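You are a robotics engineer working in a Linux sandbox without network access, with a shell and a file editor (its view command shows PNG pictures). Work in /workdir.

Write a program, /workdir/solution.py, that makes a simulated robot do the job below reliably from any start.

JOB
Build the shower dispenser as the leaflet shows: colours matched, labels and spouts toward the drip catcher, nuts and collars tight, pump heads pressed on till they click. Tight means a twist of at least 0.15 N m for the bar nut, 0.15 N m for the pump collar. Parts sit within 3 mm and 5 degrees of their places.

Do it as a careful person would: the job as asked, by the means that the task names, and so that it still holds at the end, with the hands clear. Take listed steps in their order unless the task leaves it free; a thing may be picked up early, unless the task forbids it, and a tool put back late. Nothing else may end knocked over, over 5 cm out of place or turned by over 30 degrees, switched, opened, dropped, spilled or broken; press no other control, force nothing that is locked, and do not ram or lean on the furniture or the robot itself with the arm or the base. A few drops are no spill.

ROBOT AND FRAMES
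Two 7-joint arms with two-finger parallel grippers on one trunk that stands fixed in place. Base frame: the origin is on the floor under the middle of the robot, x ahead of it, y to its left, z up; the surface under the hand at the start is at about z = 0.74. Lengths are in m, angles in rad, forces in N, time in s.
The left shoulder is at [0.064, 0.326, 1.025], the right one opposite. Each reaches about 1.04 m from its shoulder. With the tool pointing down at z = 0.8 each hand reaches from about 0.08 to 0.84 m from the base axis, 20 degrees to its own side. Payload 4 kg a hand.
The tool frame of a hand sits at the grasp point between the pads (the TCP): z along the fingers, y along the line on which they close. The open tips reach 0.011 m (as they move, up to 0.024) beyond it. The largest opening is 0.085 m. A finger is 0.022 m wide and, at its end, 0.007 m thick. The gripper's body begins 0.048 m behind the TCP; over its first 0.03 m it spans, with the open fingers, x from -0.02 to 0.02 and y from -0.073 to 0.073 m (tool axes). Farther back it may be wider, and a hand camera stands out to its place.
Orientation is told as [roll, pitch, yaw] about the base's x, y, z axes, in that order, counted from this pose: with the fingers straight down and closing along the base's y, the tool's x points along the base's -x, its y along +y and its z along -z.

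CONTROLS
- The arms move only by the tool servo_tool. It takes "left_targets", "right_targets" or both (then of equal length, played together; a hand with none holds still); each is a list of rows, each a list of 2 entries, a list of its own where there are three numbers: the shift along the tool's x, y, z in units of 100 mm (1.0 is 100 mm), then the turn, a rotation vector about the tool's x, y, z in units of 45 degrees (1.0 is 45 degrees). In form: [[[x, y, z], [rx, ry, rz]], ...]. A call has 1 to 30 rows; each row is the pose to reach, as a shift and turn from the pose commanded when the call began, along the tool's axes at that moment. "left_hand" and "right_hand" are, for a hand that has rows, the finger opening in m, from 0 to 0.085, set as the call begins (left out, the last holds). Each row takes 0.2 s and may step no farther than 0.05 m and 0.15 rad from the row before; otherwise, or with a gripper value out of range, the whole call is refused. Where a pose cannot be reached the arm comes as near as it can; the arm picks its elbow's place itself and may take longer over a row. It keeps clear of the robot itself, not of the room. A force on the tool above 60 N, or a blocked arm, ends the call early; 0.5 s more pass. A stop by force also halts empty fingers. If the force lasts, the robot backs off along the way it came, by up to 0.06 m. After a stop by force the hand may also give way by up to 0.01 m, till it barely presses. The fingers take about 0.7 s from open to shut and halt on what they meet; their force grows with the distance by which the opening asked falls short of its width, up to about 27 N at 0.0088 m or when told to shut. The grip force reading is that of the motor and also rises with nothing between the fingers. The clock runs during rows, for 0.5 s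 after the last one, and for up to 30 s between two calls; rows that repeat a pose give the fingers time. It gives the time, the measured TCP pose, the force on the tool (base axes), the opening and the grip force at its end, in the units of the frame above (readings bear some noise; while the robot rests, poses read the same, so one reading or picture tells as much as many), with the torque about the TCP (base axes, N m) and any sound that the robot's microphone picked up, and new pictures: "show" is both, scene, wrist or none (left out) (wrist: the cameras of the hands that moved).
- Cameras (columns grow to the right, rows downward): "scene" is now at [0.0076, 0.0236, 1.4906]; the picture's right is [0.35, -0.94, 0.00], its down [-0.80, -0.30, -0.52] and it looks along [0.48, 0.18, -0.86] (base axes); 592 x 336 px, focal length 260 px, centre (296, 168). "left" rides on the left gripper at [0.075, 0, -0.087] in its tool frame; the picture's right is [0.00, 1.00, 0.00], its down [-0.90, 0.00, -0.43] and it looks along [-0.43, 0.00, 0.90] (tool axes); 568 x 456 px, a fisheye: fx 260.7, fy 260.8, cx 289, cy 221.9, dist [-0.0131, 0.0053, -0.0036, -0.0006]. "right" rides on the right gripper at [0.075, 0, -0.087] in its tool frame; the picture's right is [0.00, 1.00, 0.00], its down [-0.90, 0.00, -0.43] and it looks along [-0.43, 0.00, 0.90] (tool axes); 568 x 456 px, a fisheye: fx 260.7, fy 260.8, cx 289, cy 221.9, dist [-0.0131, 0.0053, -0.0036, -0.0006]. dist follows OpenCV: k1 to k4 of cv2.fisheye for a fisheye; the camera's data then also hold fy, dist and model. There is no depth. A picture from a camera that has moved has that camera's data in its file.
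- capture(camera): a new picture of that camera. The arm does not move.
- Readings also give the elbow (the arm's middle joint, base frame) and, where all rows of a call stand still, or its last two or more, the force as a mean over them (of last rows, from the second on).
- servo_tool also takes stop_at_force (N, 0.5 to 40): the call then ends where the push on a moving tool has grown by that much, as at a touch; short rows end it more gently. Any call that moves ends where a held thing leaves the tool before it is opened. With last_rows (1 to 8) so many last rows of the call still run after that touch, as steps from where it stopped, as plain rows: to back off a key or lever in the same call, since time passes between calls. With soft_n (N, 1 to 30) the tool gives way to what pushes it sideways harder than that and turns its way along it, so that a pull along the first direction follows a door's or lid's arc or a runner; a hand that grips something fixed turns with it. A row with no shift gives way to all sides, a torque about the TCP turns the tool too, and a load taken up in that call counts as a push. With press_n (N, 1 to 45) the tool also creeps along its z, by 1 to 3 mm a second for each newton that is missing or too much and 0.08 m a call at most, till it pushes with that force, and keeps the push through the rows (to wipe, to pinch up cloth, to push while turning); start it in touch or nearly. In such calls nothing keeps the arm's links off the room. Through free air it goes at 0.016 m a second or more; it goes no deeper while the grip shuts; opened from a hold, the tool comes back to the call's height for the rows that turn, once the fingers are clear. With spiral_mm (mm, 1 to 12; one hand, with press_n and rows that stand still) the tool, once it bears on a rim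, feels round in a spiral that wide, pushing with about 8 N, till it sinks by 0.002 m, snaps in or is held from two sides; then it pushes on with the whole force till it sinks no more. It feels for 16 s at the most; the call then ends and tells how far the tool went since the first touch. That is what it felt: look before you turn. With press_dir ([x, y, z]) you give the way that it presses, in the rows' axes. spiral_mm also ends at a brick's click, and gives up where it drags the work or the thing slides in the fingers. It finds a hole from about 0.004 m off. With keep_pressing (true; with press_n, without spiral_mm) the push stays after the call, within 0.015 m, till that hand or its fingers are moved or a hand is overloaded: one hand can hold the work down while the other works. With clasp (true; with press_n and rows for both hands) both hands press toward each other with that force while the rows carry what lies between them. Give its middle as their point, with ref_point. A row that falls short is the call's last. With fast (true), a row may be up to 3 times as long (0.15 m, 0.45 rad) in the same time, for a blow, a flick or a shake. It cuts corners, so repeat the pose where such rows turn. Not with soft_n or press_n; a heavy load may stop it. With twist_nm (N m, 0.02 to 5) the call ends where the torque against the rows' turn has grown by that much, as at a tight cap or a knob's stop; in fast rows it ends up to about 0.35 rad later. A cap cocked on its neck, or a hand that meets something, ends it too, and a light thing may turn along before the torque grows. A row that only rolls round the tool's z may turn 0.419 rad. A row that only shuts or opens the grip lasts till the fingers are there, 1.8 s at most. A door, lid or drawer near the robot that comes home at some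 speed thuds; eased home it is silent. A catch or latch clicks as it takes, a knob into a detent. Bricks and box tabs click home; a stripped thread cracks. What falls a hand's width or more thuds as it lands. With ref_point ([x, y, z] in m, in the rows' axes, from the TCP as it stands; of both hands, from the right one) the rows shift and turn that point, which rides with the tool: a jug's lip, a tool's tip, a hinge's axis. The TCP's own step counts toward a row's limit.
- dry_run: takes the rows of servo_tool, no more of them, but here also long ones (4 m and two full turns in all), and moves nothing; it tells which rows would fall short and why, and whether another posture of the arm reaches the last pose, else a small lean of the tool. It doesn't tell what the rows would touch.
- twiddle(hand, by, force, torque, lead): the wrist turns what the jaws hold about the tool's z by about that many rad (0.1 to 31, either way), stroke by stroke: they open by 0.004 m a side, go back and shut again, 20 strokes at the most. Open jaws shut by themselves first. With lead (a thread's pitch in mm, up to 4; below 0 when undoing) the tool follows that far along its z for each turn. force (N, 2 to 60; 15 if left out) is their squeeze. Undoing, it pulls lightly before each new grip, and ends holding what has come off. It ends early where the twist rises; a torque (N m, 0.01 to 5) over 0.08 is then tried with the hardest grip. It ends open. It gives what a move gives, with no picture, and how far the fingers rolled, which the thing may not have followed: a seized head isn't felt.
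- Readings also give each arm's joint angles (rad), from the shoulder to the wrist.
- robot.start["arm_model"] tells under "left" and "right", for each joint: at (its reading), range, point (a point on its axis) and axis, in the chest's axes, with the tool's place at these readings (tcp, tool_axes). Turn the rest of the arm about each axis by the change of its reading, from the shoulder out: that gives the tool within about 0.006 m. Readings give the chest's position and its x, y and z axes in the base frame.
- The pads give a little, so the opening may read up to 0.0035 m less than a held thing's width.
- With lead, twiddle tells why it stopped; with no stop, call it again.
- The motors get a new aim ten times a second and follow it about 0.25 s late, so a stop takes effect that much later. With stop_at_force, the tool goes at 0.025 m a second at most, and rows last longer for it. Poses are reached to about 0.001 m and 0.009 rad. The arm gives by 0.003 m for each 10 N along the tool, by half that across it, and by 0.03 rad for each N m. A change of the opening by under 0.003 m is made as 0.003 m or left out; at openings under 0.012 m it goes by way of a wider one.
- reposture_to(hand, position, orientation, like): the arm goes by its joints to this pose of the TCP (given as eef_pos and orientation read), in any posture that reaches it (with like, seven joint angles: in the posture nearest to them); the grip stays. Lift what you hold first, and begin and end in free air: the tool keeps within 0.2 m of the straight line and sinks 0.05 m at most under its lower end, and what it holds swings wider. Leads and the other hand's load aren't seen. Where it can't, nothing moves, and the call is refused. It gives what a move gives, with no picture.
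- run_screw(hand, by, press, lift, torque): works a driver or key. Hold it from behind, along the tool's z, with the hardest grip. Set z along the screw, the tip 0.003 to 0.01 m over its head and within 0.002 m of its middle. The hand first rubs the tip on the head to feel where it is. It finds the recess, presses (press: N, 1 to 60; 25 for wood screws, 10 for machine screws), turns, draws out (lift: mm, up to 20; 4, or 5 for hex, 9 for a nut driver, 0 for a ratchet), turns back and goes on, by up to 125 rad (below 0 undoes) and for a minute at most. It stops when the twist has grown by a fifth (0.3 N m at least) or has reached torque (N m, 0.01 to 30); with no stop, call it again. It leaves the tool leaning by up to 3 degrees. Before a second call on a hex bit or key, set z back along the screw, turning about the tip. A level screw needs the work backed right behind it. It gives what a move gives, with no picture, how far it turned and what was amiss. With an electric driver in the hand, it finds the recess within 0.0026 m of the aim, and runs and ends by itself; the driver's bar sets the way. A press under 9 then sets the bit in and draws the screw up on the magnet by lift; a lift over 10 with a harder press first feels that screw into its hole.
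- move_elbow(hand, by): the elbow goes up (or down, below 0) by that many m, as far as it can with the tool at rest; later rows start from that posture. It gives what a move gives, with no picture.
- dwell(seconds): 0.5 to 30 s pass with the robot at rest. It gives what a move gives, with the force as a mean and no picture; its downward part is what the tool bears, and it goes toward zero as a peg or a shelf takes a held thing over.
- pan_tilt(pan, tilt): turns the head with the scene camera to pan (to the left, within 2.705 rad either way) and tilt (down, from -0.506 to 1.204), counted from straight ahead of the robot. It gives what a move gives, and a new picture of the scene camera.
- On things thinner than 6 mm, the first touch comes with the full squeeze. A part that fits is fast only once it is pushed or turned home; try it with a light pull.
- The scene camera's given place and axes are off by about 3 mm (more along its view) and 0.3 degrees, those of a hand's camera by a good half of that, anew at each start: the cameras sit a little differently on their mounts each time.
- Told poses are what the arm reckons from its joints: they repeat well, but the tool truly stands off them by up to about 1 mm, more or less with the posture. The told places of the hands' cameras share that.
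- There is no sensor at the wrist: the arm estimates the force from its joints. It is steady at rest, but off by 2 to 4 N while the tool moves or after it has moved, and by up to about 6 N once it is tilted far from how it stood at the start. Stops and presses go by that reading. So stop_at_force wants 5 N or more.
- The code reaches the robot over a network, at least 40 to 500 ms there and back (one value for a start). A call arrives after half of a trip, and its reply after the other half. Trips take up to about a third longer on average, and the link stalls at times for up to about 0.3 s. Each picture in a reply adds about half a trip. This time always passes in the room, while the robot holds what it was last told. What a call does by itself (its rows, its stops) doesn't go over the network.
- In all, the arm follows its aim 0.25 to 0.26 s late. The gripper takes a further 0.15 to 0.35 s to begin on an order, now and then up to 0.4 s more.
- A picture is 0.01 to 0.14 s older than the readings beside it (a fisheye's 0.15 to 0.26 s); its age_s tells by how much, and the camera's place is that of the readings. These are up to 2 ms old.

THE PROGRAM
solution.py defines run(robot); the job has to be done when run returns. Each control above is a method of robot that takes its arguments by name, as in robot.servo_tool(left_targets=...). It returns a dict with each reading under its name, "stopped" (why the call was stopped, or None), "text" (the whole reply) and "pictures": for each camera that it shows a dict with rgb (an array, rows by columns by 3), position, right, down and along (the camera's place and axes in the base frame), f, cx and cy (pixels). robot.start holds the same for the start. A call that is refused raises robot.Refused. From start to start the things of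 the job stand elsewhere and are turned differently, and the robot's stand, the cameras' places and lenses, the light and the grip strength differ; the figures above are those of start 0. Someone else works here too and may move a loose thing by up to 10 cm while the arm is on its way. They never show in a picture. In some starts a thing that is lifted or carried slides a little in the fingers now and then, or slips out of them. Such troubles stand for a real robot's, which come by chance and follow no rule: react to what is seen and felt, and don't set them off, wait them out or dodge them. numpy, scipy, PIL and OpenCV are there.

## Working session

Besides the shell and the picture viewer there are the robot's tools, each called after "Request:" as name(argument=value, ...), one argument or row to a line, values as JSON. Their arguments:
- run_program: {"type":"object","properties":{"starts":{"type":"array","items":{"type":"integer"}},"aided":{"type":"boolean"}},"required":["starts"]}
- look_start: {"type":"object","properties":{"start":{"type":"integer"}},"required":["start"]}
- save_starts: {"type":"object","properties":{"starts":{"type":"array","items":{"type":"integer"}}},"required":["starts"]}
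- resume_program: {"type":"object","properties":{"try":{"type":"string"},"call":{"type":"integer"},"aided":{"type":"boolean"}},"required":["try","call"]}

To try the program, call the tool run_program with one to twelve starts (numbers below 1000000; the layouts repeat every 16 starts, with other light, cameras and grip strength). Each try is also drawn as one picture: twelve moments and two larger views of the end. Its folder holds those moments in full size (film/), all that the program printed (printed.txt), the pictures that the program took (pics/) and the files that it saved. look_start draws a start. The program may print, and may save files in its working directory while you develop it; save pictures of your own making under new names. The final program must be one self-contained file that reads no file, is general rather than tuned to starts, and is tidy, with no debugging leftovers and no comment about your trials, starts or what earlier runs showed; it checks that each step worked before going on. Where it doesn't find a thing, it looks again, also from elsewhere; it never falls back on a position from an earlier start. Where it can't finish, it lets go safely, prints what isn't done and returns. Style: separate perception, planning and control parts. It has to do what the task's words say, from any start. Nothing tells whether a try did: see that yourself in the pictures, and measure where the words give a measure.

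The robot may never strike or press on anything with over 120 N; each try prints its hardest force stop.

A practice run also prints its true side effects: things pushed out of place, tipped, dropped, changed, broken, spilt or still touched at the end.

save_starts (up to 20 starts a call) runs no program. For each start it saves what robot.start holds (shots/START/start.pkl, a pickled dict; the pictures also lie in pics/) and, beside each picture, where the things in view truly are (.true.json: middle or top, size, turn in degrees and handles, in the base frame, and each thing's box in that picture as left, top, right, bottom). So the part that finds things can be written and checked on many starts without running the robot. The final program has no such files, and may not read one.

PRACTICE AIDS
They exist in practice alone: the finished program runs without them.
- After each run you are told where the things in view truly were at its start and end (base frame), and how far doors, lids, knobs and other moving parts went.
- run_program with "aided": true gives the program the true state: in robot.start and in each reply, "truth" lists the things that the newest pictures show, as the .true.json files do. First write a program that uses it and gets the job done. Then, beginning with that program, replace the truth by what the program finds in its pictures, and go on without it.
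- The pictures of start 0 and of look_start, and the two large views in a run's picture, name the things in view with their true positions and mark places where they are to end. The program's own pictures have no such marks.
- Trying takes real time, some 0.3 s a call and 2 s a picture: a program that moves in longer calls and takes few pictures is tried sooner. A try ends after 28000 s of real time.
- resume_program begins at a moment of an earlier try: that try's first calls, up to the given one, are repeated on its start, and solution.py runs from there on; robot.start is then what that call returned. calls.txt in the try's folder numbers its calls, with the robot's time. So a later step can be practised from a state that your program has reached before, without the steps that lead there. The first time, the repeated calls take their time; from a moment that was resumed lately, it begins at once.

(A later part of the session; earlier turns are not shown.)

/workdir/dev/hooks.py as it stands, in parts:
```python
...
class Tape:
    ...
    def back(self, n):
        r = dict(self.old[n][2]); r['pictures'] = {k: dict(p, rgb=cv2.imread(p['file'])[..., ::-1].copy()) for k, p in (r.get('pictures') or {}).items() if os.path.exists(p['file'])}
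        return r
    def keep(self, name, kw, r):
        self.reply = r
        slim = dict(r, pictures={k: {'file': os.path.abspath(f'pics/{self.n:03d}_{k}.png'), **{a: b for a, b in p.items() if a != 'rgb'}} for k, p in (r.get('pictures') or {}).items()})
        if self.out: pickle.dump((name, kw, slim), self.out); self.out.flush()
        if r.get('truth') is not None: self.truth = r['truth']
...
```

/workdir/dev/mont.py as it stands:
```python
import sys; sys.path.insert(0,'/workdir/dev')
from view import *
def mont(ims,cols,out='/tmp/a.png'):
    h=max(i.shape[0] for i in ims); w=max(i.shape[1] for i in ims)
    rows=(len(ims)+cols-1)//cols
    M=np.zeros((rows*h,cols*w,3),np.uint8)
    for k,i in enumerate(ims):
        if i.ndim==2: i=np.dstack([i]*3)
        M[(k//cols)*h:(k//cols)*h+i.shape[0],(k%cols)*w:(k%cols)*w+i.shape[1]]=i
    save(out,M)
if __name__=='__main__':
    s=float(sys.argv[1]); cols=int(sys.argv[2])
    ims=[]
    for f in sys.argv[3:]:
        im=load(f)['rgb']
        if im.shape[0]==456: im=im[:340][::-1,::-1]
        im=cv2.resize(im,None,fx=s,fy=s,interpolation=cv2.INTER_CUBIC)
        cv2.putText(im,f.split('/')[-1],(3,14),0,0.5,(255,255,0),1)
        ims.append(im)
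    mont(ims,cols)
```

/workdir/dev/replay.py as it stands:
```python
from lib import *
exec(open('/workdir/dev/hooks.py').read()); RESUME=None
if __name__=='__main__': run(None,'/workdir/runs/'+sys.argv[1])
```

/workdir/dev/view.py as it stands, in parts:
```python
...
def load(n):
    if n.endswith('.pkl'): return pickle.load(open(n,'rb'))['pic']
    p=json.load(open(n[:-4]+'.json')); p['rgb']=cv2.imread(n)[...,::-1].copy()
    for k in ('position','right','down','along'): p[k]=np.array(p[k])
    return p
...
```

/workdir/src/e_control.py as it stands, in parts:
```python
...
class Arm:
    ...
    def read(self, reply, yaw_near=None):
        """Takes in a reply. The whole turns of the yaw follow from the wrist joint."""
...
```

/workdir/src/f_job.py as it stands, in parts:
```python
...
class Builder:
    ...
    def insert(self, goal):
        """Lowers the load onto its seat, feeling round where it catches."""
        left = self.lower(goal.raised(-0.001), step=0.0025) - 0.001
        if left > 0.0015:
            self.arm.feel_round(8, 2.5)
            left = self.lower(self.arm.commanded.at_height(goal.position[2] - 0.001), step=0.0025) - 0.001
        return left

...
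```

```bash
cd /workdir; cut -c1-150 runs/020_start4/printed.txt | grep -v "^\[[0-9 s]*\]    at" | head -75; cat > dev/tape.py <<'E'
import sys,pickle,numpy as np
np.set_printoptions(suppress=True,linewidth=200,precision=4)
def tape(run):
    out=[]
    with open(f'/workdir/runs/{run}/tape.pkl','rb') as f:
        try:
            while True: out.append(pickle.load(f))
        except EOFError: return out
if __name__=='__main__':
    T=tape(sys.argv[1])
    for n in range(int(sys.argv[2]),min(int(sys.argv[3])+1,len(T))):
        name,kw,r=T[n]; k={a:b for a,b in kw.items() if 'targets' not in a}
        print(n,f"{r['t']:.1f}",name[:5],len(kw.get('left_targets',[])),*(f'{a[:6]}={b}' if not isinstance(b,float) else f'{a[:6]}={b:.3f}' for a,b in k.items()),np.array(r['left_eef_pos']),np.round(r['left_orientation'][1:],2),'w',r['left_grip_width'],'F',np.array(r['left_ft_force']),r.get('heard') or '',(r['stopped'] or '')[:70].replace('(left hand)','').replace('stopped in ',''))
        if len(sys.argv)>4:
            for t in r.get('truth') or []:
                if sys.argv[4] in t['name']: print('      ',t['name'],t['centre'],t['yaw'],t['tilt'],t['foot_top_z'])
E
python3 dev/tape.py 020_start4 275 283 core
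```

```text
[29 102s] mount [-0.4  0.8  0.8 -1.1  3.2 -3.2] stand [0.4876 0.2135 0.74  ] -90.7
[29 102s] STEP middle drip catcher cpu 34
[40 130s]    picked w 0.0340 yaw-mid 1.18 pitch -0.00 dev [-0.5 -0.2 -0.1]
[45 146s]    in hand 0.89 seen 0.57 [-0.3  0.6  2.6] [ 0.  -2.7  0.1]
[45 146s]    in hand 0.86 seen 0.59 [-0.1  0.6  2.7] [ 0.  -2.7  0.1]
[45 146s]    seat [0.4236 0.2143 0.752 ] guide [0. 0. 0.] [ 0.  0.  score 0.86 seen 0.59 stand yaw -90.7
[48 150s]    inserted left 1.3 dev [ 0.6 -0.   1.3] F [-1.8 -1.7  1.6] pitch 0.06
[51 155s]    measured [3.4 0.3 2. ] [0. 0. 0.] score 0.98
[51 155s] STEP orange flask cpu 36
[61 181s]    picked w 0.0500 yaw-mid 1.34 pitch -0.00 dev [-0.   0.1  0.2]
[66 193s]    in hand 0.67 seen 0.13 [-0.2 -0.5 -0.1] [ 0.  -1.   0.6]
[66 193s]    in hand 0.77 seen 0.13 [-8.  -0.6 -0.2] [0.  5.4 0.3]
[66 193s]    seat [0.4887 0.2857 0.752 ] guide [-0.1  0.   0. ] [ 0 score 0.97 seen 1.00 stand yaw -91.0
[70 204s]    ~ servo_tool None stopped in row 2 (left hand): it sank and bears again, or is held from two sides; the commanded pose is now the measure
[70 204s]    ~spiral {'stopped': 'stopped in row 2 (left hand): it sank and bears again, or is held from two sides; the commanded pose is now the meas
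[71 205s]    inserted left 0.4 dev [ 0.8 -2.9  0.4] F [-4.7 -0.4  3.2] pitch 0.01
[74 210s]    measured [0.6 0.1 0.7] [0.  0.  0.5] score 0.82
[74 210s] STEP green flask cpu 39
[84 234s]    picked w 0.0500 yaw-mid 1.02 pitch -0.00 dev [-0.2  0.1  0.3]
[89 247s]    in hand 0.59 seen 0.12 [-0.4 -0.6 -0.2] [ 0.  -1.2  0.1]
[89 247s]    in hand 0.55 seen 0.12 [ 0.2 -0.2 -0.7] [ 0.  -1.7  0.1]
[89 247s]    seat [0.4877 0.2139 0.752 ] guide [-1.2  0.3  0. ] [0. score 0.81 seen 1.00 stand yaw -91.1
[93 258s]    ~ servo_tool None stopped in row 2 (left hand): it sank and bears again, or is held from two sides; the commanded pose is now the measure
[93 258s]    ~spiral {'stopped': 'stopped in row 2 (left hand): it sank and bears again, or is held from two sides; the commanded pose is now the meas
[94 259s]    inserted left 0.2 dev [ 0.7 -2.1  0.2] F [-3.4 -1.2  1.7] pitch 0.00
[97 264s]    measured [0.1 0.3 0.1] [0.  0.  0.5] score 0.74
[97 264s] STEP blue flask cpu 41
[105 286s]    picked w 0.0500 yaw-mid 1.17 pitch 0.00 dev [-0.2 -0.1 -0.3]
[110 300s]    in hand 0.27 seen 0.16 [2.8 0.  0.1] [ 0.  -0.3  0.1]
[110 300s]    in hand 0.52 seen 0.28 [0.4 0.1 8.2] [ 0.  -3.9  0.6]
[110 300s]    seat [0.4864 0.1418 0.752 ] guide [-0.2  0.2  0. ] [0. score 0.84 seen 1.00 stand yaw -91.1
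[114 321s]    ~spiral {'stopped': None, 't': 321.2, "left joints allow a turn about the tool's z of": [6.109, -1.92], 'the left tool went since the fi
[115 322s]    inserted left 9.6 dev [ 2.  -5.   9.6] F [-3.9 -0.7  0.3] pitch 0.07
Trying again: the flask doesn't go onto its seat.
[115 322s] STEP blue flask cpu 43
[120 335s]    in hand 0.52 seen 0.28 [-0.7 -0.  -0. ] [-0.   0.2  0.5]
[120 335s]    in hand 0.63 seen 0.25 [-1.1 -0.5 -0.9] [-0.   1.8  0.1]
[120 335s]    seat [0.4867 0.1417 0.752 ] guide [-0.1 -0.1  0. ] [0. score 0.89 seen 1.00 stand yaw -90.8
[124 356s]    ~spiral {'stopped': None, 't': 356.5, "left joints allow a turn about the tool's z of": [6.109, -2.094], 'the left tool went since the f
[125 358s]    inserted left 11.7 dev [-1.5 -0.2 11.7] F [-1.3 -1.1 -0.4] pitch 0.02
Trying again: the flask doesn't go onto its seat.
[125 358s] STEP blue flask cpu 44
[130 370s]    in hand 0.68 seen 0.25 [ 0.1 -0.3  0.4] [ 0.   0.5 -0.3]
[130 370s]    in hand 0.69 seen 0.26 [-0.2 -0.2  0.7] [ 0.   0.7 -0.2]
[130 370s]    seat [0.4868 0.1419 0.752 ] guide [-0.1 -0.   0. ] [ 0 score 0.87 seen 1.00 stand yaw -90.8
[134 381s]    ~ servo_tool None stopped in row 2 (left hand): it sank and bears again, or is held from two sides; the commanded pose is now the measur
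[134 381s]    ~spiral {'stopped': 'stopped in row 2 (left hand): it sank and bears again, or is held from two sides; the commanded pose is now the mea
[135 382s]    inserted left -0.5 dev [ 0.9 -3.9 -0.5] F [-1.6 -1.9  2.1] pitch 0.02
[138 388s]    measured [ 0.3  0.1 -0.1] [0.  0.  0.5] score 0.79
[138 388s] STEP middle bar cpu 45
[145 407s]    picked w 0.0440 yaw-mid 0.97 pitch -0.00 dev [0.2 0.7 0.1]
[147 413s]    ~ servo_tool None stopped in row 21 (left hand): the held thing left the tool; the commanded pose is now the measured one
Trying again: the bar slipped out of the fingers.
[147 413s] STEP middle bar cpu 47
[150 418s]    not sighted bar 0.24 0.79
[153 424s]    not sighted bar 0.15 0.93
[153 424s]    found bar  [0.3475 0.336  0.749 ] 56 0 0.82
[160 442s]    picked w 0.0440 yaw-mid 0.95 pitch 0.00 dev [ 0.8 -0.2  0.1]
[163 451s]    in hand 0.84 seen 0.41 [0.8 0.7 1.3] [-0.   2.8  0.2]
[163 451s]    in hand 0.84 seen 0.42 [0.8 0.7 1.5] [-0.   3.   0.2]
[163 451s]    seat [0.4887 0.2135 0.849 ] guide [0. 0. 0.] [0. 0. 0. score 0.84 seen 0.42 stand yaw -90.7
[165 455s]    inserted left 0.1 dev [-0.4 -0.1  0.1] F [-4.7  0.7  1.1] pitch -0.05
[168 460s]    measured [ 0.   0.2 -0.2] [0. 0. 0.] score 0.76
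[168 460s] STEP left nut cpu 50
[175 480s]    picked w 0.0233 yaw-mid 0.04 pitch 0.00 dev [ 0.8 -0.5  0.7]
[178 489s]    in hand 0.70 seen 0.52 [-1.2 -0.4 -0. ] [-0.   0.1  0. ]
[178 489s]    in hand 0.77 seen 0.55 [-5.  -0.3  5. ] [-0.  -4.1  0. ]
[178 489s]    seat [0.4903 0.3349 0.863 ] guide [0.2 0.5 0. ] [0. 0. score 0.63 seen 1.00 stand yaw -90.6
[182 494s]    inserted left -0.2 dev [-0.6  0.8 -0.2] F [-3.8  1.3  2.6] pitch 0.00
[185 499s]    measured [ 0.  -0.2  0.2] [ 0.  0. -0.] score 0.76
[188 566s]    twiddle (16.406, False) [0.4902 0.336  0.8859]
[189 637s]    twiddle (15.708, False) [0.4907 0.336  0.8838]
[190 676s]    ~ twiddle None the twist at the wrist rose to the torque asked for
[190 676s]    twiddle (5.62, True) [0.4903 0.3362 0.8828]
[192 679s]    measured [ 0.2 -0.5 -0.3] [0. 0. 0.] score 0.75
275 1031.0 servo 9 show=wrist left_h=0.025 [ 0.4663 -0.0627  0.9139] [-0.    2.37] w 0.0252 F [-1.7  0.2 -0.1]  
       pump core [0.544, -0.011, 0.812] -87.0 0 [0.748, 0.877]
       pump core [0.548, -0.081, 0.812] -87.0 0 [0.748, 0.877]
       pump core [0.551, -0.151, 0.812] -87.0 0 [0.748, 0.877]
276 1033.2 servo 5 show=wrist [ 0.5471 -0.0806  0.9126] [0.  2.4] w 0.0252 F [-2.9  0.   1. ]  
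       pump core [0.544, -0.011, 0.812] -87.0 0 [0.748, 0.877]
       pump core [0.548, -0.081, 0.812] -87.0 0 [0.748, 0.877]
       pump core [0.551, -0.151, 0.812] -87.0 0 [0.748, 0.877]
277 1034.2 servo 1 [ 0.5465 -0.082   0.9129] [0.  2.4] w 0.0252 F [-3.3  0.6  0.6]  
       pump core [0.544, -0.011, 0.812] -87.0 0 [0.748, 0.877]
       pump core [0.548, -0.081, 0.812] -87.0 0 [0.748, 0.877]
       pump core [0.551, -0.151, 0.812] -87.0 0 [0.748, 0.877]
278 1036.8 servo 10 stop_a=6.000 [ 0.5471 -0.0816  0.8756] [0.  2.4] w 0.0252 F [-3.  -0.9  0.3]  
       pump core [0.544, -0.011, 0.812] -87.0 0 [0.748, 0.877]
       pump core [0.548, -0.081, 0.812] -87.0 0 [0.748, 0.877]
       pump core [0.551, -0.151, 0.812] -87.0 0 [0.748, 0.877]
279 1038.9 servo 5 left_h=0.000 [ 0.547  -0.0816  0.8769] [0.  2.4] w 0.0133 F [-2.8 -1.2 -0.5]  
       pump core [0.544, -0.011, 0.812] -87.0 0 [0.748, 0.877]
       pump core [0.547, -0.082, 0.812] -87.0 0 [0.748, 0.877]
       pump core [0.551, -0.151, 0.812] -87.0 0 [0.748, 0.877]
280 1040.4 servo 2 [ 0.5466 -0.0815  0.9533] [-0.   2.4] w 0.0133 F [-4.  -1.2 -0.3]  
       pump core [0.544, -0.011, 0.812] -87.0 0 [0.748, 0.877]
       pump core [0.547, -0.081, 0.889] -87.0 0 [0.824, 0.953]
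       pump core [0.551, -0.151, 0.812] -87.0 0 [0.748, 0.877]
281 1042.3 servo 12 show=wrist [0.4611 0.1568 0.952 ] [0.   2.87] w 0.0 F [-0.3 -1.1  0.3] thud row 7 : the held thing left the tool; the comman
       pump core [0.544, 0.008, 0.812] -74.0 0 [0.748, 0.877]
       pump core [0.608, 0.322, 0.749] 34.0 85 [0.73, 0.769]
       pump core [0.561, -0.13, 0.812] -83.0 0 [0.748, 0.877]
282 1045.8 servo 7 show=wrist left_h=0.025 [0.4627 0.0015 0.914 ] [0.   2.46] w 0.0248 F [-3.3  0.2  0.6]  
       pump core [0.544, 0.008, 0.812] -74.0 0 [0.748, 0.877]
       pump core [0.568, 0.331, 0.749] -27.0 84 [0.727, 0.771]
       pump core [0.561, -0.13, 0.812] -83.0 0 [0.748, 0.877]
283 1048.0 servo 5 show=wrist [ 0.4475 -0.0204  0.9901] [0.   2.41] w 0.0248 F [-2.9  0.5  0.7]  
       pump core [0.544, 0.008, 0.812] -74.0 0 [0.748, 0.877]
       pump core [0.568, 0.331, 0.749] -27.0 84 [0.727, 0.771]
       pump core [0.561, -0.13, 0.812] -83.0 0 [0.748, 0.877]
```

View /workdir/runs/020_start4/film.png

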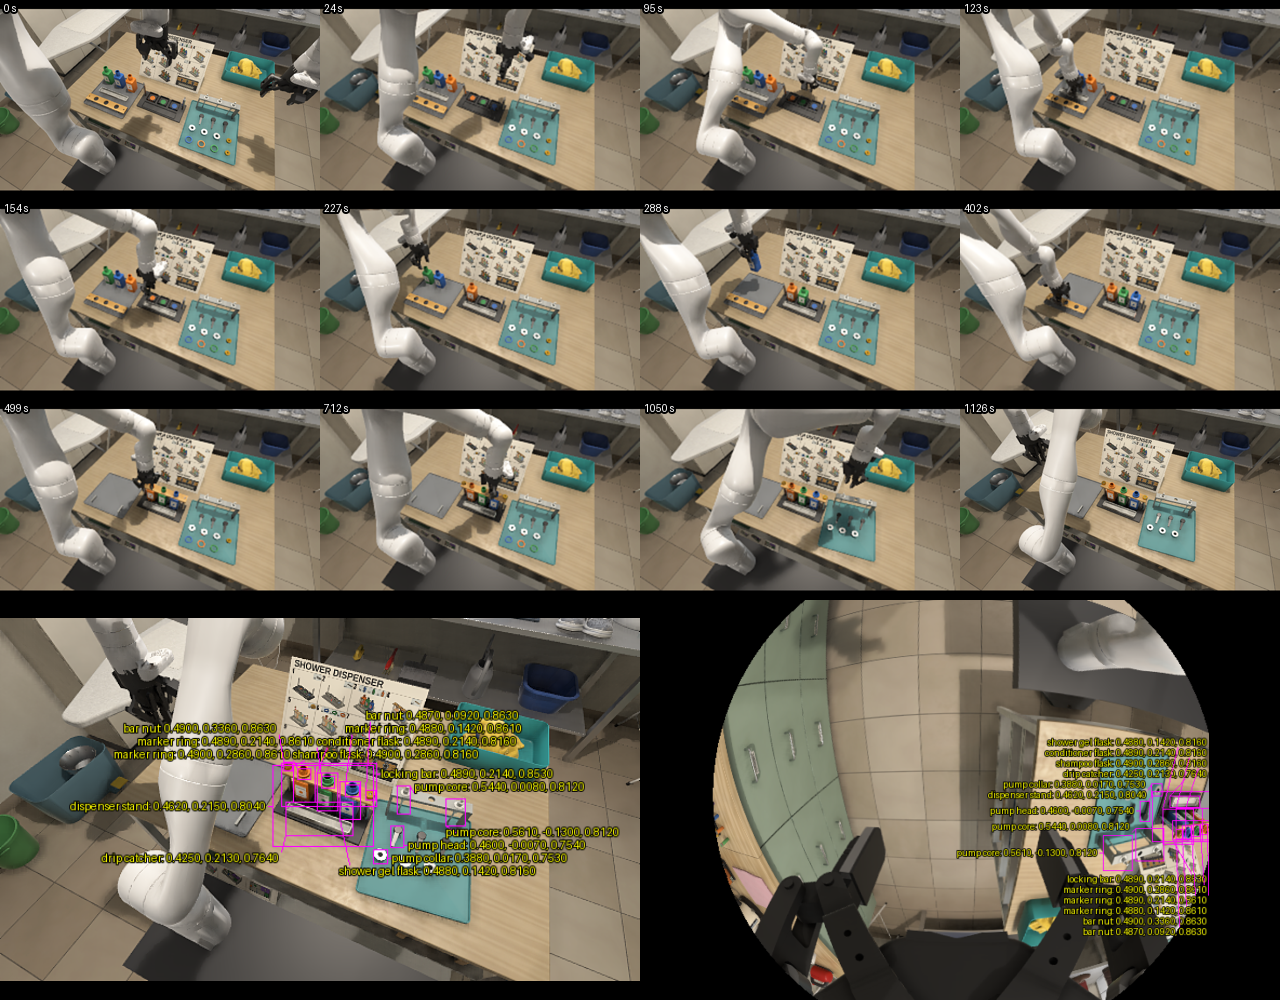

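```bash
cd /workdir && python3 dev/tape.py 020_start4 39 49 catcher | cut -c1-130; python3 dev/tape.py 020_start4 145 148 locking| cut -c1-130;  python3 dev/tape.py 020_start4 160 164 locking| cut -c1-130; python3 dev/tape.py 020_start4 61 70 shampoo| cut -c1-130; python3 dev/tape.py 020_start4 303 305| cut -c1-130
```

```text
39 127.4 servo 6 stop_a=6.000 [0.4138 0.477  0.776 ] [-0.   -1.57] w 0.0459 F [-2.5  0.3  1.4]  
       drip catcher [0.415, 0.52, 0.753] -90.0 0 [0.744, 0.762]
40 129.5 servo 5 left_h=0.000 [0.4137 0.477  0.7761] [-0.   -1.57] w 0.034 F [-3.1  0.4  1. ]  
       drip catcher [0.414, 0.52, 0.753] -90.0 0 [0.744, 0.762]
41 131.4 servo 4 [0.4135 0.4766 0.9222] [-0.   -1.57] w 0.034 F [-2.   0.  -2.3]  
       drip catcher [0.414, 0.52, 0.899] -90.0 0 [0.89, 0.908]
42 137.2 servo 26 show=wrist [0.4241 0.2893 0.9222] [-0.    1.56] w 0.034 F [-2.3 -1.5 -1.2]  
       drip catcher [0.424, 0.247, 0.897] 89.0 2 [0.884, 0.91]
43 138.3 servo 1 [0.4248 0.2568 0.922 ] [-0.    1.56] w 0.034 F [-3.4  0.3 -2.8]  
       drip catcher [0.424, 0.214, 0.897] 89.0 2 [0.883, 0.91]
44 144.4 servo 27 stop_a=6.000 [0.4238 0.2566 0.8173] [-0.    1.56] w 0.034 F [-3.  -0.8 -0.2]  
       drip catcher [0.423, 0.214, 0.792] 89.0 2 [0.779, 0.805]
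45 145.7 servo 3 show=wrist [0.4239 0.2567 0.8172] [-0.    1.56] w 0.034 F [-3.3 -0.1 -0.2]  
       drip catcher [0.423, 0.214, 0.792] 89.0 2 [0.779, 0.805]
46 146.7 servo 1 [0.424  0.257  0.7958] [0.05 1.56] w 0.034 F [-0.8 -0.7  0. ]  
       drip catcher [0.424, 0.213, 0.773] 89.0 1 [0.763, 0.783]
47 148.6 servo 5 stop_a=6.000 [0.4254 0.2568 0.7861] [0.06 1.56] w 0.034 F [-3.3 -0.1  0. ]  row 5 : the force on the tool changed
       drip catcher [0.425, 0.213, 0.764] 89.0 2 [0.752, 0.776]
48 149.8 servo 1 stop_a=6.000 [0.4253 0.2569 0.7859] [0.06 1.56] w 0.034 F [-1.8 -1.7  1.6]  row 1 : the force on the tool changed
       drip catcher [0.425, 0.213, 0.764] 89.0 2 [0.752, 0.776]
49 151.8 servo 5 left_h=0.042 [0.4253 0.2569 0.786 ] [0.05 1.56] w 0.0422 F [-3.3 -1.6 -1.5]  
       drip catcher [0.425, 0.213, 0.764] 89.0 2 [0.752, 0.776]
145 406.9 servo 5 left_h=0.000 [0.3394 0.52   0.7788] [-0.   -1.57] w 0.044 F [-3.   0.7  1.2]  
       locking bar [0.339, 0.52, 0.76] -90.0 0 [0.756, 0.764]
146 408.7 servo 4 [0.3382 0.5192 0.9152] [-0.   -1.57] w 0.044 F [-1.7  1.5 -2.3]  
       locking bar [0.338, 0.52, 0.896] -90.0 0 [0.892, 0.9]
147 413.4 servo 26 show=wrist [0.4173 0.321  0.9132] [-0.    1.98] w 0.0266 F [-2.4  2.1 -1. ]  row 21 : the held thing left the t
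       locking bar [0.35, 0.336, 0.756] 58.0 7 [0.745, 0.768]
148 416.2 servo 9 left_h=0.056 [0.3421 0.3235 0.9137] [0.   3.12] w 0.0555 F [-1.1 -0.5  0.3]  
       locking bar [0.348, 0.337, 0.752] 56.0 4 [0.74, 0.764]
160 442.0 servo 5 left_h=0.000 [0.3478 0.3357 0.7717] [ 0.   -2.17] w 0.044 F [-1.6  0.6  1. ]  
       locking bar [0.348, 0.336, 0.752] 55.0 4 [0.74, 0.764]
161 443.9 servo 4 [0.3469 0.3357 0.9152] [ 0.   -2.17] w 0.044 F [-2.  -1.8 -3.2]  
       locking bar [0.347, 0.337, 0.895] 55.0 4 [0.883, 0.908]
162 448.7 servo 21 show=wrist [0.4294 0.289  0.9128] [0.   1.56] w 0.044 F [-2.   0.  -2.1]  
       locking bar [0.429, 0.288, 0.893] -91.0 4 [0.881, 0.906]
163 450.6 servo 5 show=wrist [0.4884 0.213  0.9276] [0.   1.56] w 0.044 F [-3.1  1.3 -1.8]  
       locking bar [0.489, 0.213, 0.908] -91.0 4 [0.896, 0.921]
164 451.6 servo 1 [0.4892 0.213  0.9065] [-0.05  1.56] w 0.044 F [-2.6  1.2 -1.4]  
       locking bar [0.489, 0.214, 0.887] -91.0 2 [0.881, 0.892]
61 180.6 servo 5 left_h=0.000 [0.5041 0.4343 0.8362] [-0.   -1.57] w 0.05 F [-1.8 -0.3  0.3]  
       shampoo flask [0.504, 0.435, 0.808] -91.0 0 [0.744, 0.872]
62 182.6 servo 4 [0.5044 0.4341 0.9823] [ 0.   -1.57] w 0.05 F [-2.4 -1.5 -1.8]  
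       shampoo flask [0.504, 0.435, 0.954] -90.0 0 [0.89, 1.018]
63 184.9 servo 8 show=wrist [0.4875 0.2104 0.9821] [-0.   -1.59] w 0.05 F [-2.8 -1.3  0.1]  
       shampoo flask [0.488, 0.211, 0.954] -91.0 0 [0.89, 1.018]
64 186.2 servo 2 [0.4885 0.2857 0.9826] [-0.   -1.59] w 0.05 F [-1.2 -1.7 -1.3]  
       shampoo flask [0.488, 0.287, 0.954] -92.0 0 [0.89, 1.018]
65 192.1 servo 26 stop_a=6.000 [0.4887 0.2859 0.8819] [-0.   -1.59] w 0.05 F [-2.2 -1.   0. ]  
       shampoo flask [0.489, 0.287, 0.854] -91.0 0 [0.789, 0.918]
66 193.3 servo 3 show=wrist [0.4889 0.2859 0.8824] [-0.   -1.59] w 0.05 F [-2.1 -1.   0.2]  
       shampoo flask [0.489, 0.287, 0.854] -91.0 0 [0.79, 0.918]
67 194.6 servo 1 [0.4896 0.2862 0.8604] [ 0.02 -1.57] w 0.05 F [-1.9 -0.6 -0.2]  
       shampoo flask [0.49, 0.288, 0.832] -90.0 1 [0.768, 0.897]
68 196.1 servo 7 stop_a=6.000 [0.4902 0.2865 0.8568] [ 0.02 -1.57] w 0.05 F [-2.3 -1.   1.4]  row 4 : the force on the tool change
       shampoo flask [0.49, 0.288, 0.829] -91.0 1 [0.764, 0.893]
69 197.4 servo 6 stop_a=6.000 [0.4902 0.2864 0.8568] [ 0.02 -1.57] w 0.05 F [-2.2 -1.   1.4]  row 3 : the force on the tool change
       shampoo flask [0.49, 0.288, 0.829] -91.0 1 [0.764, 0.893]
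70 203.9 servo 2 press_=8 spiral=2.500 press_=[np.float64(-0.01463113391540876), np.float64(8.673617379884035e-19), np.float64(0.9
       shampoo flask [0.491, 0.285, 0.816] -91.0 1 [0.752, 0.881]
303 1099.8 servo 7 show=wrist [0.4603 0.3997 1.0205] [0.   1.57] w 0.0248 F [-2.6 -1.6  0. ]  
304 1103.7 servo 8 show=wrist [0.4594 0.5975 1.02  ] [-0.01  1.57] w 0.0248 F [-2.8 -1.2  0.7]  
305 1104.9 servo 8 show=wrist [0.4594 0.5975 1.0202] [-0.01  1.57] w 0.0248 F [-2.9 -1.4  0.6]  
```

```bash
cd /workdir && python3 - <<'E'
import sys; sys.path.insert(0,'dev')
from tape import *
T=tape('020_start4')
for n in (296,300,303,304,305,309,310): print(n,T[n][2]['left_eef_pos'],T[n][2]['left_joint angles'],T[n][2]['left_elbow'])
print([l for l in T[305][2]['text'].split('\n') if not l.startswith(('left_','right_','chest','truth'))][:8])
print({k:v for k,v in T[114][2].items() if 'tool went' in k or 'allow' in k})
E
python3 dev/mont.py 1.1 3 runs/020_start4/pics/{045,066,110,163,178,252}_left.png
```

```text
296 [0.2999, 0.8004, 1.0201] [-1.401, 0.613, -0.571, 1.183, 0.316, 1.433, 2.443] [0.094, 0.5669, 1.3711]
300 [0.3, -0.0796, 1.0199] [-1.477, -0.675, -1.892, 1.388, -0.637, 1.518, 1.112] [0.0209, 0.065, 1.349]
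303 [0.4603, 0.3997, 1.0205] [-2.553, -0.489, -1.908, 1.614, -0.471, 1.377, 2.274] [0.221, 0.206, 1.3929]
304 [0.4594, 0.5975, 1.02] [-3.06, -0.913, -1.491, 1.372, -0.934, 1.745, 2.95] [0.3952, 0.2909, 1.277]
305 [0.4594, 0.5975, 1.0202] [-3.058, -0.913, -1.491, 1.372, -0.932, 1.745, 2.95] [0.3952, 0.2909, 1.277]
309 [0.5408, -0.0568, 0.9901] [-2.11, -1.108, -1.566, 0.799, -1.23, 1.887, 0.501] [0.2452, -0.0021, 1.2069]
310 [0.3869, 0.6079, 1.0165] [-3.061, -0.803, -1.51, 1.552, -0.805, 1.627, 2.962] [0.365, 0.294, 1.313]
['t: 1104.9', 'left hand out of reach, approached as far as the arm can: row 1 (row 1: joint 1 at its end (1 is at the shoulder); short by 0.036 m and 0.017 rad)', "left joints allow a turn about the tool's z of: [0.175, -5.934]", 'head pan, tilt: [0.412, 0.956]']
{"left joints allow a turn about the tool's z of": [6.109, -1.92], 'the left tool went since the first touch': [0.0021, -0.0045, -0.0031]}Traceback (most recent call last):
  File "/workdir/dev/mont.py", line 15, in <module>
    im=load(f)['rgb']
       ~~~~^^^
  File "/workdir/dev/view.py", line 18, in load
    p=json.load(open(n[:-4]+'.json')); p['rgb']=cv2.imread(n)[...,::-1].copy()
                ~~~~^^^^^^^^^^^^^^^^
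FileNotFoundError: [Errno 2] No such file or directory: 'runs/020_start4/pics/045_left.json'
```

View /tmp/a.png

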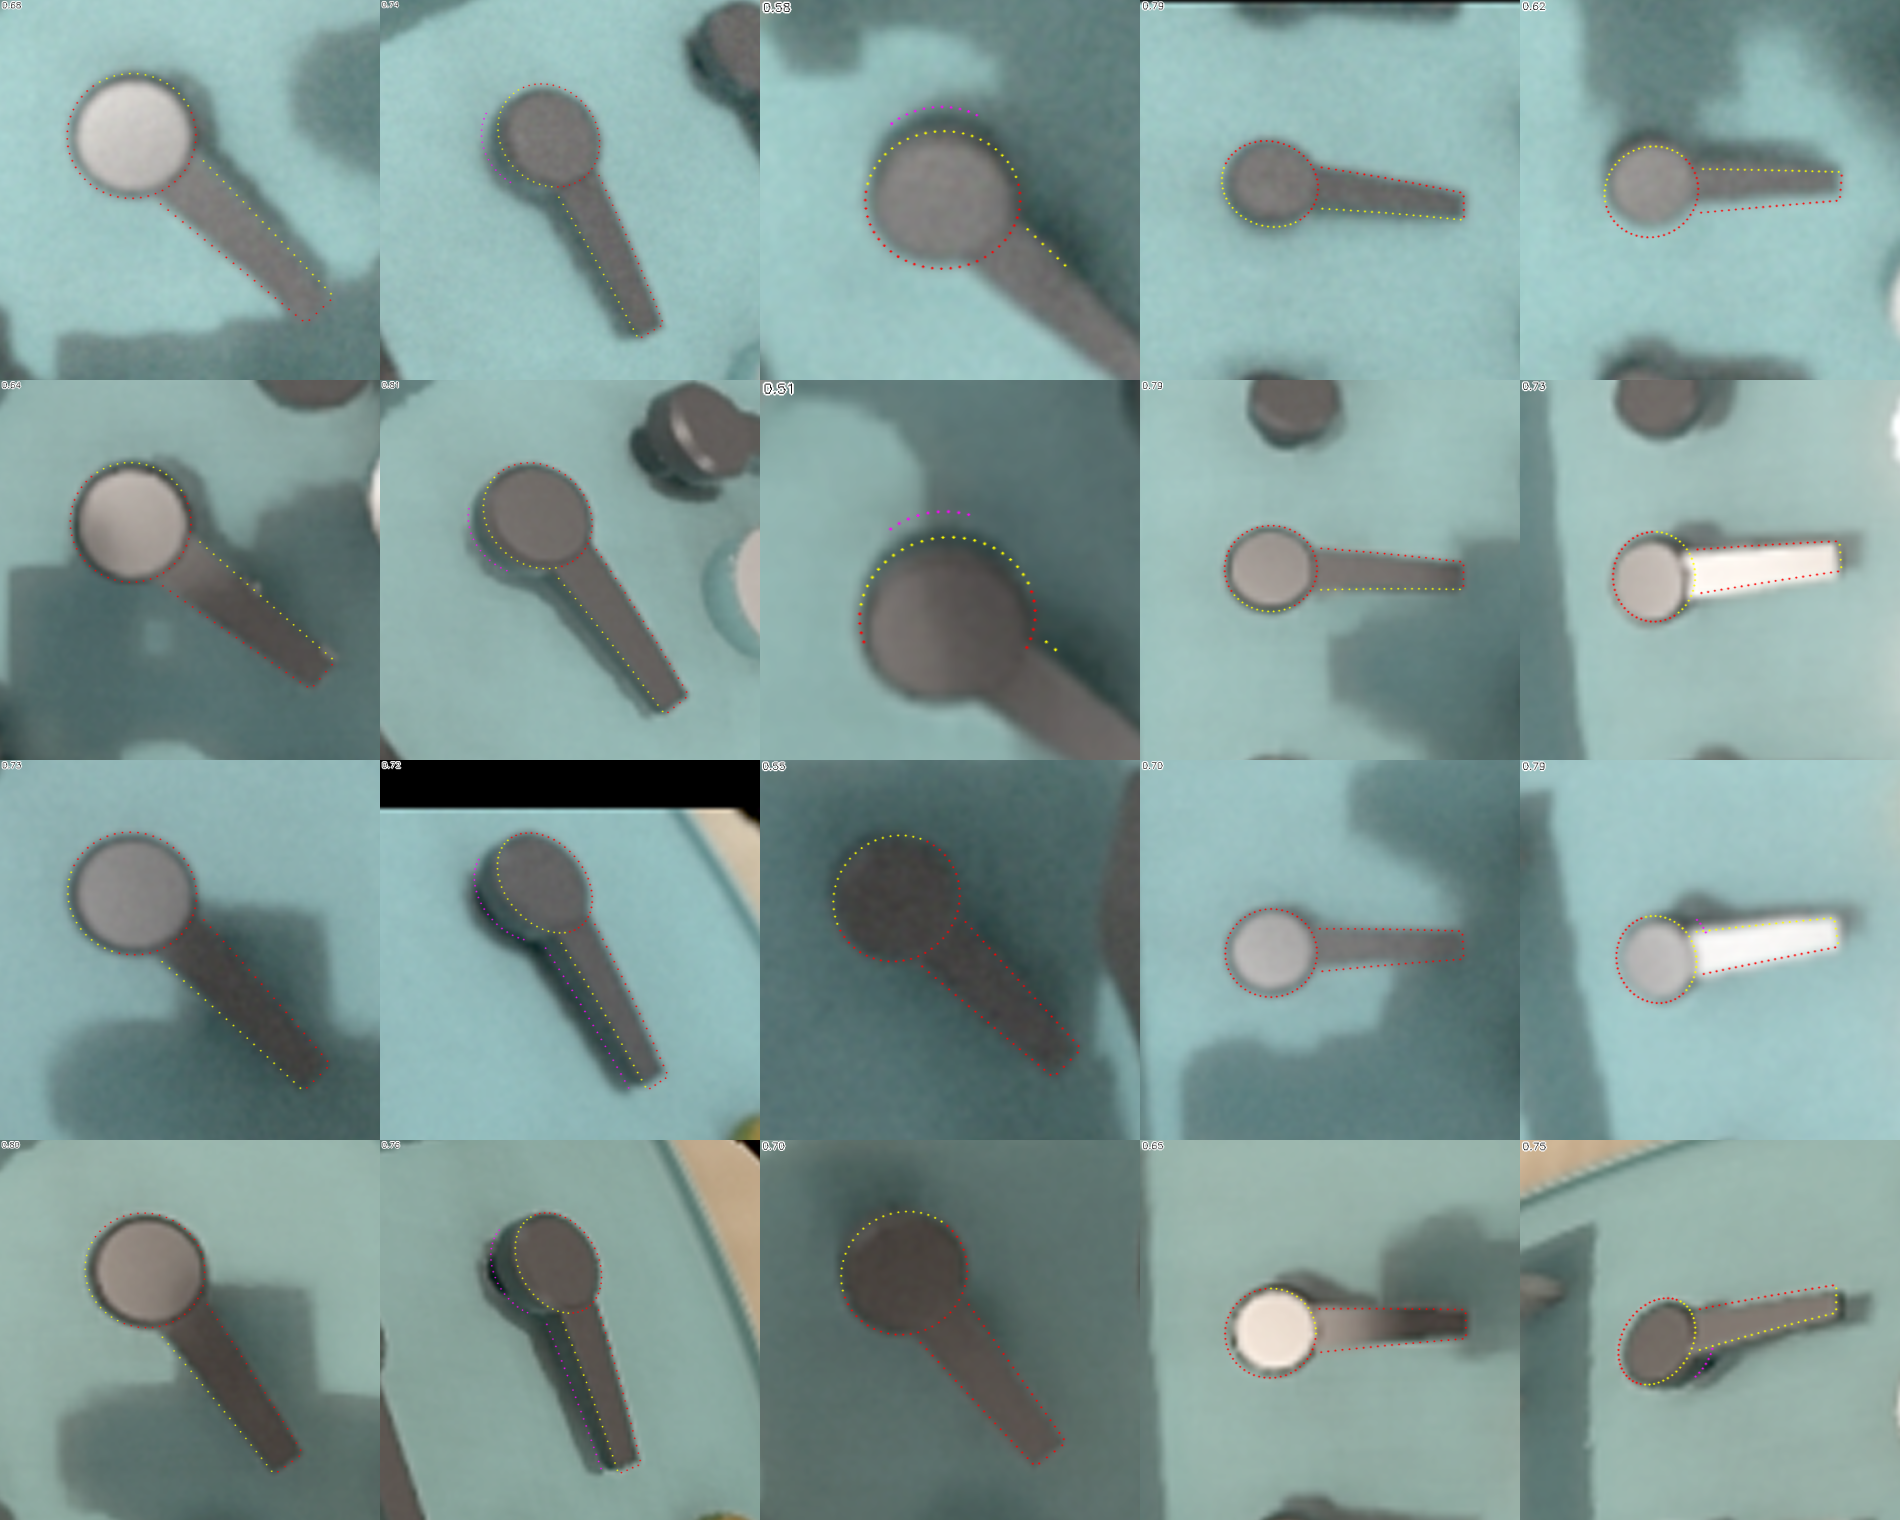

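```bash
cd /workdir && ls runs/020_start4/pics/*.png | wc -l; ls runs/020_start4/pics/*left.png | xargs -n1 basename | cut -c1-3 | tr '\n' ' '; python3 - <<'E'
import sys; sys.path.insert(0,'dev')
from tape import *
T=tape('020_start4')
print(); print([n for n,t in enumerate(T) if t[2]['pictures']])
for n in list(range(0,34,3))+list(range(34,305,12)): print(n,np.array(T[n][2]['left_eef_pos']).round(2),np.round(T[n][2]['left_joint angles'],2))
m=T[0][2]['arm_model']['left']; print(m)
E
```

```text
137
000 004 005 007 008 010 011 012 014 015 017 018 023 028 030 035 040 046 051 057 061 067 069 072 073 077 083 087 095 096 099 101 104 110 114 122 123 124 125 129 135 138 147 150 159 162 170 171 172 175 181 184 185 186 187 189 192 197 199 203 204 205 209 214 215 221 222 232 233 234 237 242 243 247 248 257 258 259 264 266 267 268 269 270 274 279 280 286 287 288 292 297 298 302 303 304 309 314 315 320 321 322 323 328 329 330 331 333 334 335 336 337 338 339 340 341 342 343 344 345 346 347 348 349 350 351 352 353 355 356 357 358 359 360 361 
[0, 3, 4, 5, 6, 7, 8, 9, 10, 11, 12, 13, 16, 20, 22, 25, 29, 34, 37, 42, 45, 50, 51, 54, 55, 58, 63, 66, 73, 74, 77, 78, 81, 86, 89, 96, 97, 98, 99, 102, 107, 110, 117, 120, 127, 130, 137, 138, 139, 142, 147, 150, 151, 152, 153, 154, 157, 162, 163, 167, 168, 169, 172, 177, 178, 184, 185, 191, 192, 193, 196, 201, 202, 206, 207, 213, 214, 215, 219, 221, 222, 223, 224, 225, 229, 234, 235, 240, 241, 242, 246, 251, 252, 256, 257, 258, 262, 267, 268, 273, 274, 275, 276, 281, 282, 283, 284, 285, 286, 287, 288, 289, 290, 291, 292, 293, 294, 295, 296, 297, 298, 299, 300, 301, 302, 303, 304, 305, 306, 307, 308, 309, 310, 311, 312]
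0 [0.41 0.21 1.13] [-0.11  0.16 -0.52  1.43  0.08  1.57  2.74]
3 [0.36 0.72 1.02] [-0.83  0.46  0.13  1.35 -0.06  1.34  2.54]
6 [0.36 0.06 1.02] [ 0.34  0.3  -0.52  1.63  0.16  1.25  0.68]
9 [0.52 0.12 1.02] [ 0.13  0.55 -0.52  1.28  0.26  1.39  0.94]
12 [0.52 0.72 1.02] [-0.84  0.78 -0.36  0.81  0.25  1.58  2.15]
15 [0.41 0.21 0.8 ] [ 0.45  0.55  0.18  2.09 -0.2   0.52 -0.1 ]
18 [0.46 0.21 0.92] [ 0.76  0.21  0.41  2.25  0.25  0.28 -0.58]
21 [0.46 0.21 0.92] [ 0.76  0.21  0.41  2.25  0.25  0.28 -0.58]
24 [0.56 0.21 0.8 ] [-0.21  0.94 -0.8   1.56  0.77  0.99  2.33]
27 [0.52 0.21 0.92] [-0.16  1.   -0.89  1.09  0.48  1.73  2.54]
30 [0.52 0.21 0.92] [-0.16  1.   -0.89  1.08  0.48  1.73  2.54]
33 [0.35 0.48 0.91] [-0.57  0.23 -0.1   2.08  0.03  0.83 -0.03]
34 [0.35 0.48 0.91] [-0.57  0.23 -0.1   2.08  0.03  0.83 -0.03]
46 [0.42 0.26 0.8 ] [-0.23  0.63 -0.53  2.08  0.51  0.55  0.92]
58 [0.5  0.43 0.9 ] [-0.17  0.49  0.09  1.69 -0.05  0.96 -1.28]
70 [0.49 0.28 0.84] [ 0.13  0.56  0.04  1.83 -0.02  0.78 -1.65]
82 [0.5  0.6  0.91] [-0.48  0.62  0.12  1.45 -0.08  1.07 -0.96]
94 [0.49 0.21 0.84] [ 0.25  0.57 -0.03  1.8   0.02  0.77 -1.84]
106 [0.5  0.52 0.98] [-0.62  0.49 -0.34  1.45  0.17  1.24 -1.31]
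118 [0.49 0.14 0.99] [ 0.25  0.46 -0.32  1.47  0.22  1.27 -2.17]
130 [0.49 0.14 0.89] [ 0.25  0.56 -0.27  1.66  0.21  0.96 -2.17]
142 [0.34 0.52 0.8 ] [-0.78  0.52 -0.24  2.19  0.27  0.45 -1.23]
154 [0.27 0.33 0.91] [-0.86  0.01 -0.83  2.37  0.02  0.76  0.  ]
166 [0.49 0.21 0.87] [-0.35  0.82 -1.1   1.74  0.84  1.15  0.55]
178 [0.49 0.34 0.92] [-0.38  0.48 -0.52  1.74  0.28  0.99 -1.02]
190 [0.49 0.34 0.88] [-0.61  0.66 -0.91  1.79  0.62  0.99  2.14]
202 [0.49 0.09 0.92] [ 0.23  0.59 -0.45  1.54  0.28  1.07  0.32]
214 [0.56 0.1  0.91] [ 0.04  0.8  -0.76  1.3   0.54  1.25  2.15]
226 [ 0.35 -0.09  0.91] [ 0.62  0.66 -0.58  1.49  0.39  1.11  0.82]
238 [0.49 0.29 0.88] [ 0.22  0.48  0.17  1.81 -0.1   0.85 -0.78]
250 [ 0.33 -0.13  0.91] [ 0.88  0.66 -0.27  1.39  0.18  1.12 -0.39]
262 [0.32 0.   0.79] [ 0.73  0.66 -0.23  1.92  0.26  0.59 -0.35]
274 [0.45 0.21 0.91] [ 0.06  0.41 -0.32  1.83  0.15  0.92  0.61]
286 [0.36 0.72 1.02] [-0.96  0.46 -0.06  1.34  0.03  1.34  2.47]
298 [0.3  0.36 1.02] [-1.28 -0.2  -0.93  2.04 -0.18  1.23  1.99]
{'at': [-0.10838, 0.15603, -0.51924, 1.43309, 0.07714, 1.57289, 2.73615], 'range': [[-3.05433, 3.05433], [-2.19911, 2.19911], [-3.05433, 3.05433], [0.03491, 2.53073], [-3.05433, 3.05433], [-2.04204, 2.04204], [-3.05433, 3.05433]], 'point': [[0.06, 0.33, -0.1284], [0.0594, 0.3353, 0.0], [0.0912, 0.3452, 0.2078], [0.1213, 0.3429, 0.4161], [0.3103, 0.2549, 0.417], [0.4076, 0.2129, 0.4172], [0.4075, 0.2128, 0.2498]], 'axis': [[0.0, 0.0, -1.0], [-0.1082, 0.9941, 0.0], [0.1546, 0.0168, 0.9878], [0.3934, 0.9161, -0.0772], [0.9189, -0.3944, 0.002], [0.3944, 0.9189, -0.0001], [-0.0001, -0.0001, -1.0]], 'slides': [False, False, False, False, False, False, False], 'tcp': [0.4075, 0.2127, 0.1077], 'tool_axes': [[-1.0, 0.0001, 0.0001], [0.0001, 1.0, -0.0001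], [-0.0001, -0.0001, -1.0]]}
```

```bash
cd /workdir && python3 - <<'E'
p='dev/hooks.py'; s=open(p).read()
s=s.replace("""rgb=cv2.imread(p['file'])[..., ::-1].copy()) for k, p in (r.get('pictures') or {}).items() if os.path.exists(p['file'])}""","""rgb=cv2.imdecode(p['png'], 1)) for k, p in (r.get('pictures') or {}).items() if 'png' in p}""")
s=s.replace("""{'file': os.path.abspath(f'pics/{self.n:03d}_{k}.png'), **{a: b for a, b in p.items() if a != 'rgb'}}""","""{'png': p['png'] if 'png' in p else cv2.imencode('.png', p['rgb'])[1], **{a: b for a, b in p.items() if a != 'rgb'}}""")
open(p,'w').write(s)
import sys,glob,cv2,pickle; sys.path.insert(0,'dev')
from tape import *
T=tape('020_start4'); F=sorted(glob.glob('runs/020_start4/pics/*left.png')); N=[t for t in T if t[2]['pictures']]; print(len(F),len(N))
for f,t in zip(F,N): t[2]['pictures']['left']['png']=cv2.imencode('.png',cv2.imread(f)[...,::-1])[1]
with open('runs/020_start4/tape.pkl','wb') as f:
    for t in T: pickle.dump(t,f)
E
cat > dev/show.py <<'E'
# dev/py dev/show.py RUN scale cols [crop x0,y0,x1,y1] calls...
import sys,cv2,numpy as np,mont
from tape import tape
run,s,cols,*rest=sys.argv[1:]; crop=(0,0,568,380)
if ',' in rest[0]: crop=tuple(map(int,rest.pop(0).split(',')))
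T=tape(run); ims=[]
for n in rest:
    if ':' in n: run,n=n.split(':'); T=tape(run)
    n=int(n)
    while not T[n][2]['pictures']: n+=1
    im=cv2.imdecode(T[n][2]['pictures']['left']['png'],1)[crop[1]:crop[3],crop[0]:crop[2]]
    im=cv2.resize(((im/255)**.75*255).astype(np.uint8),None,fx=float(s),fy=float(s),interpolation=cv2.INTER_CUBIC); cv2.putText(im,str(n),(3,14),0,0.5,(255,255,0),1); ims.append(im)
mont.mont(ims,int(cols))
E
dev/py dev/show.py 020_start4 1.5 3 120,60,460,400 45 66 110 163 178 252
```

```text
135 135
```

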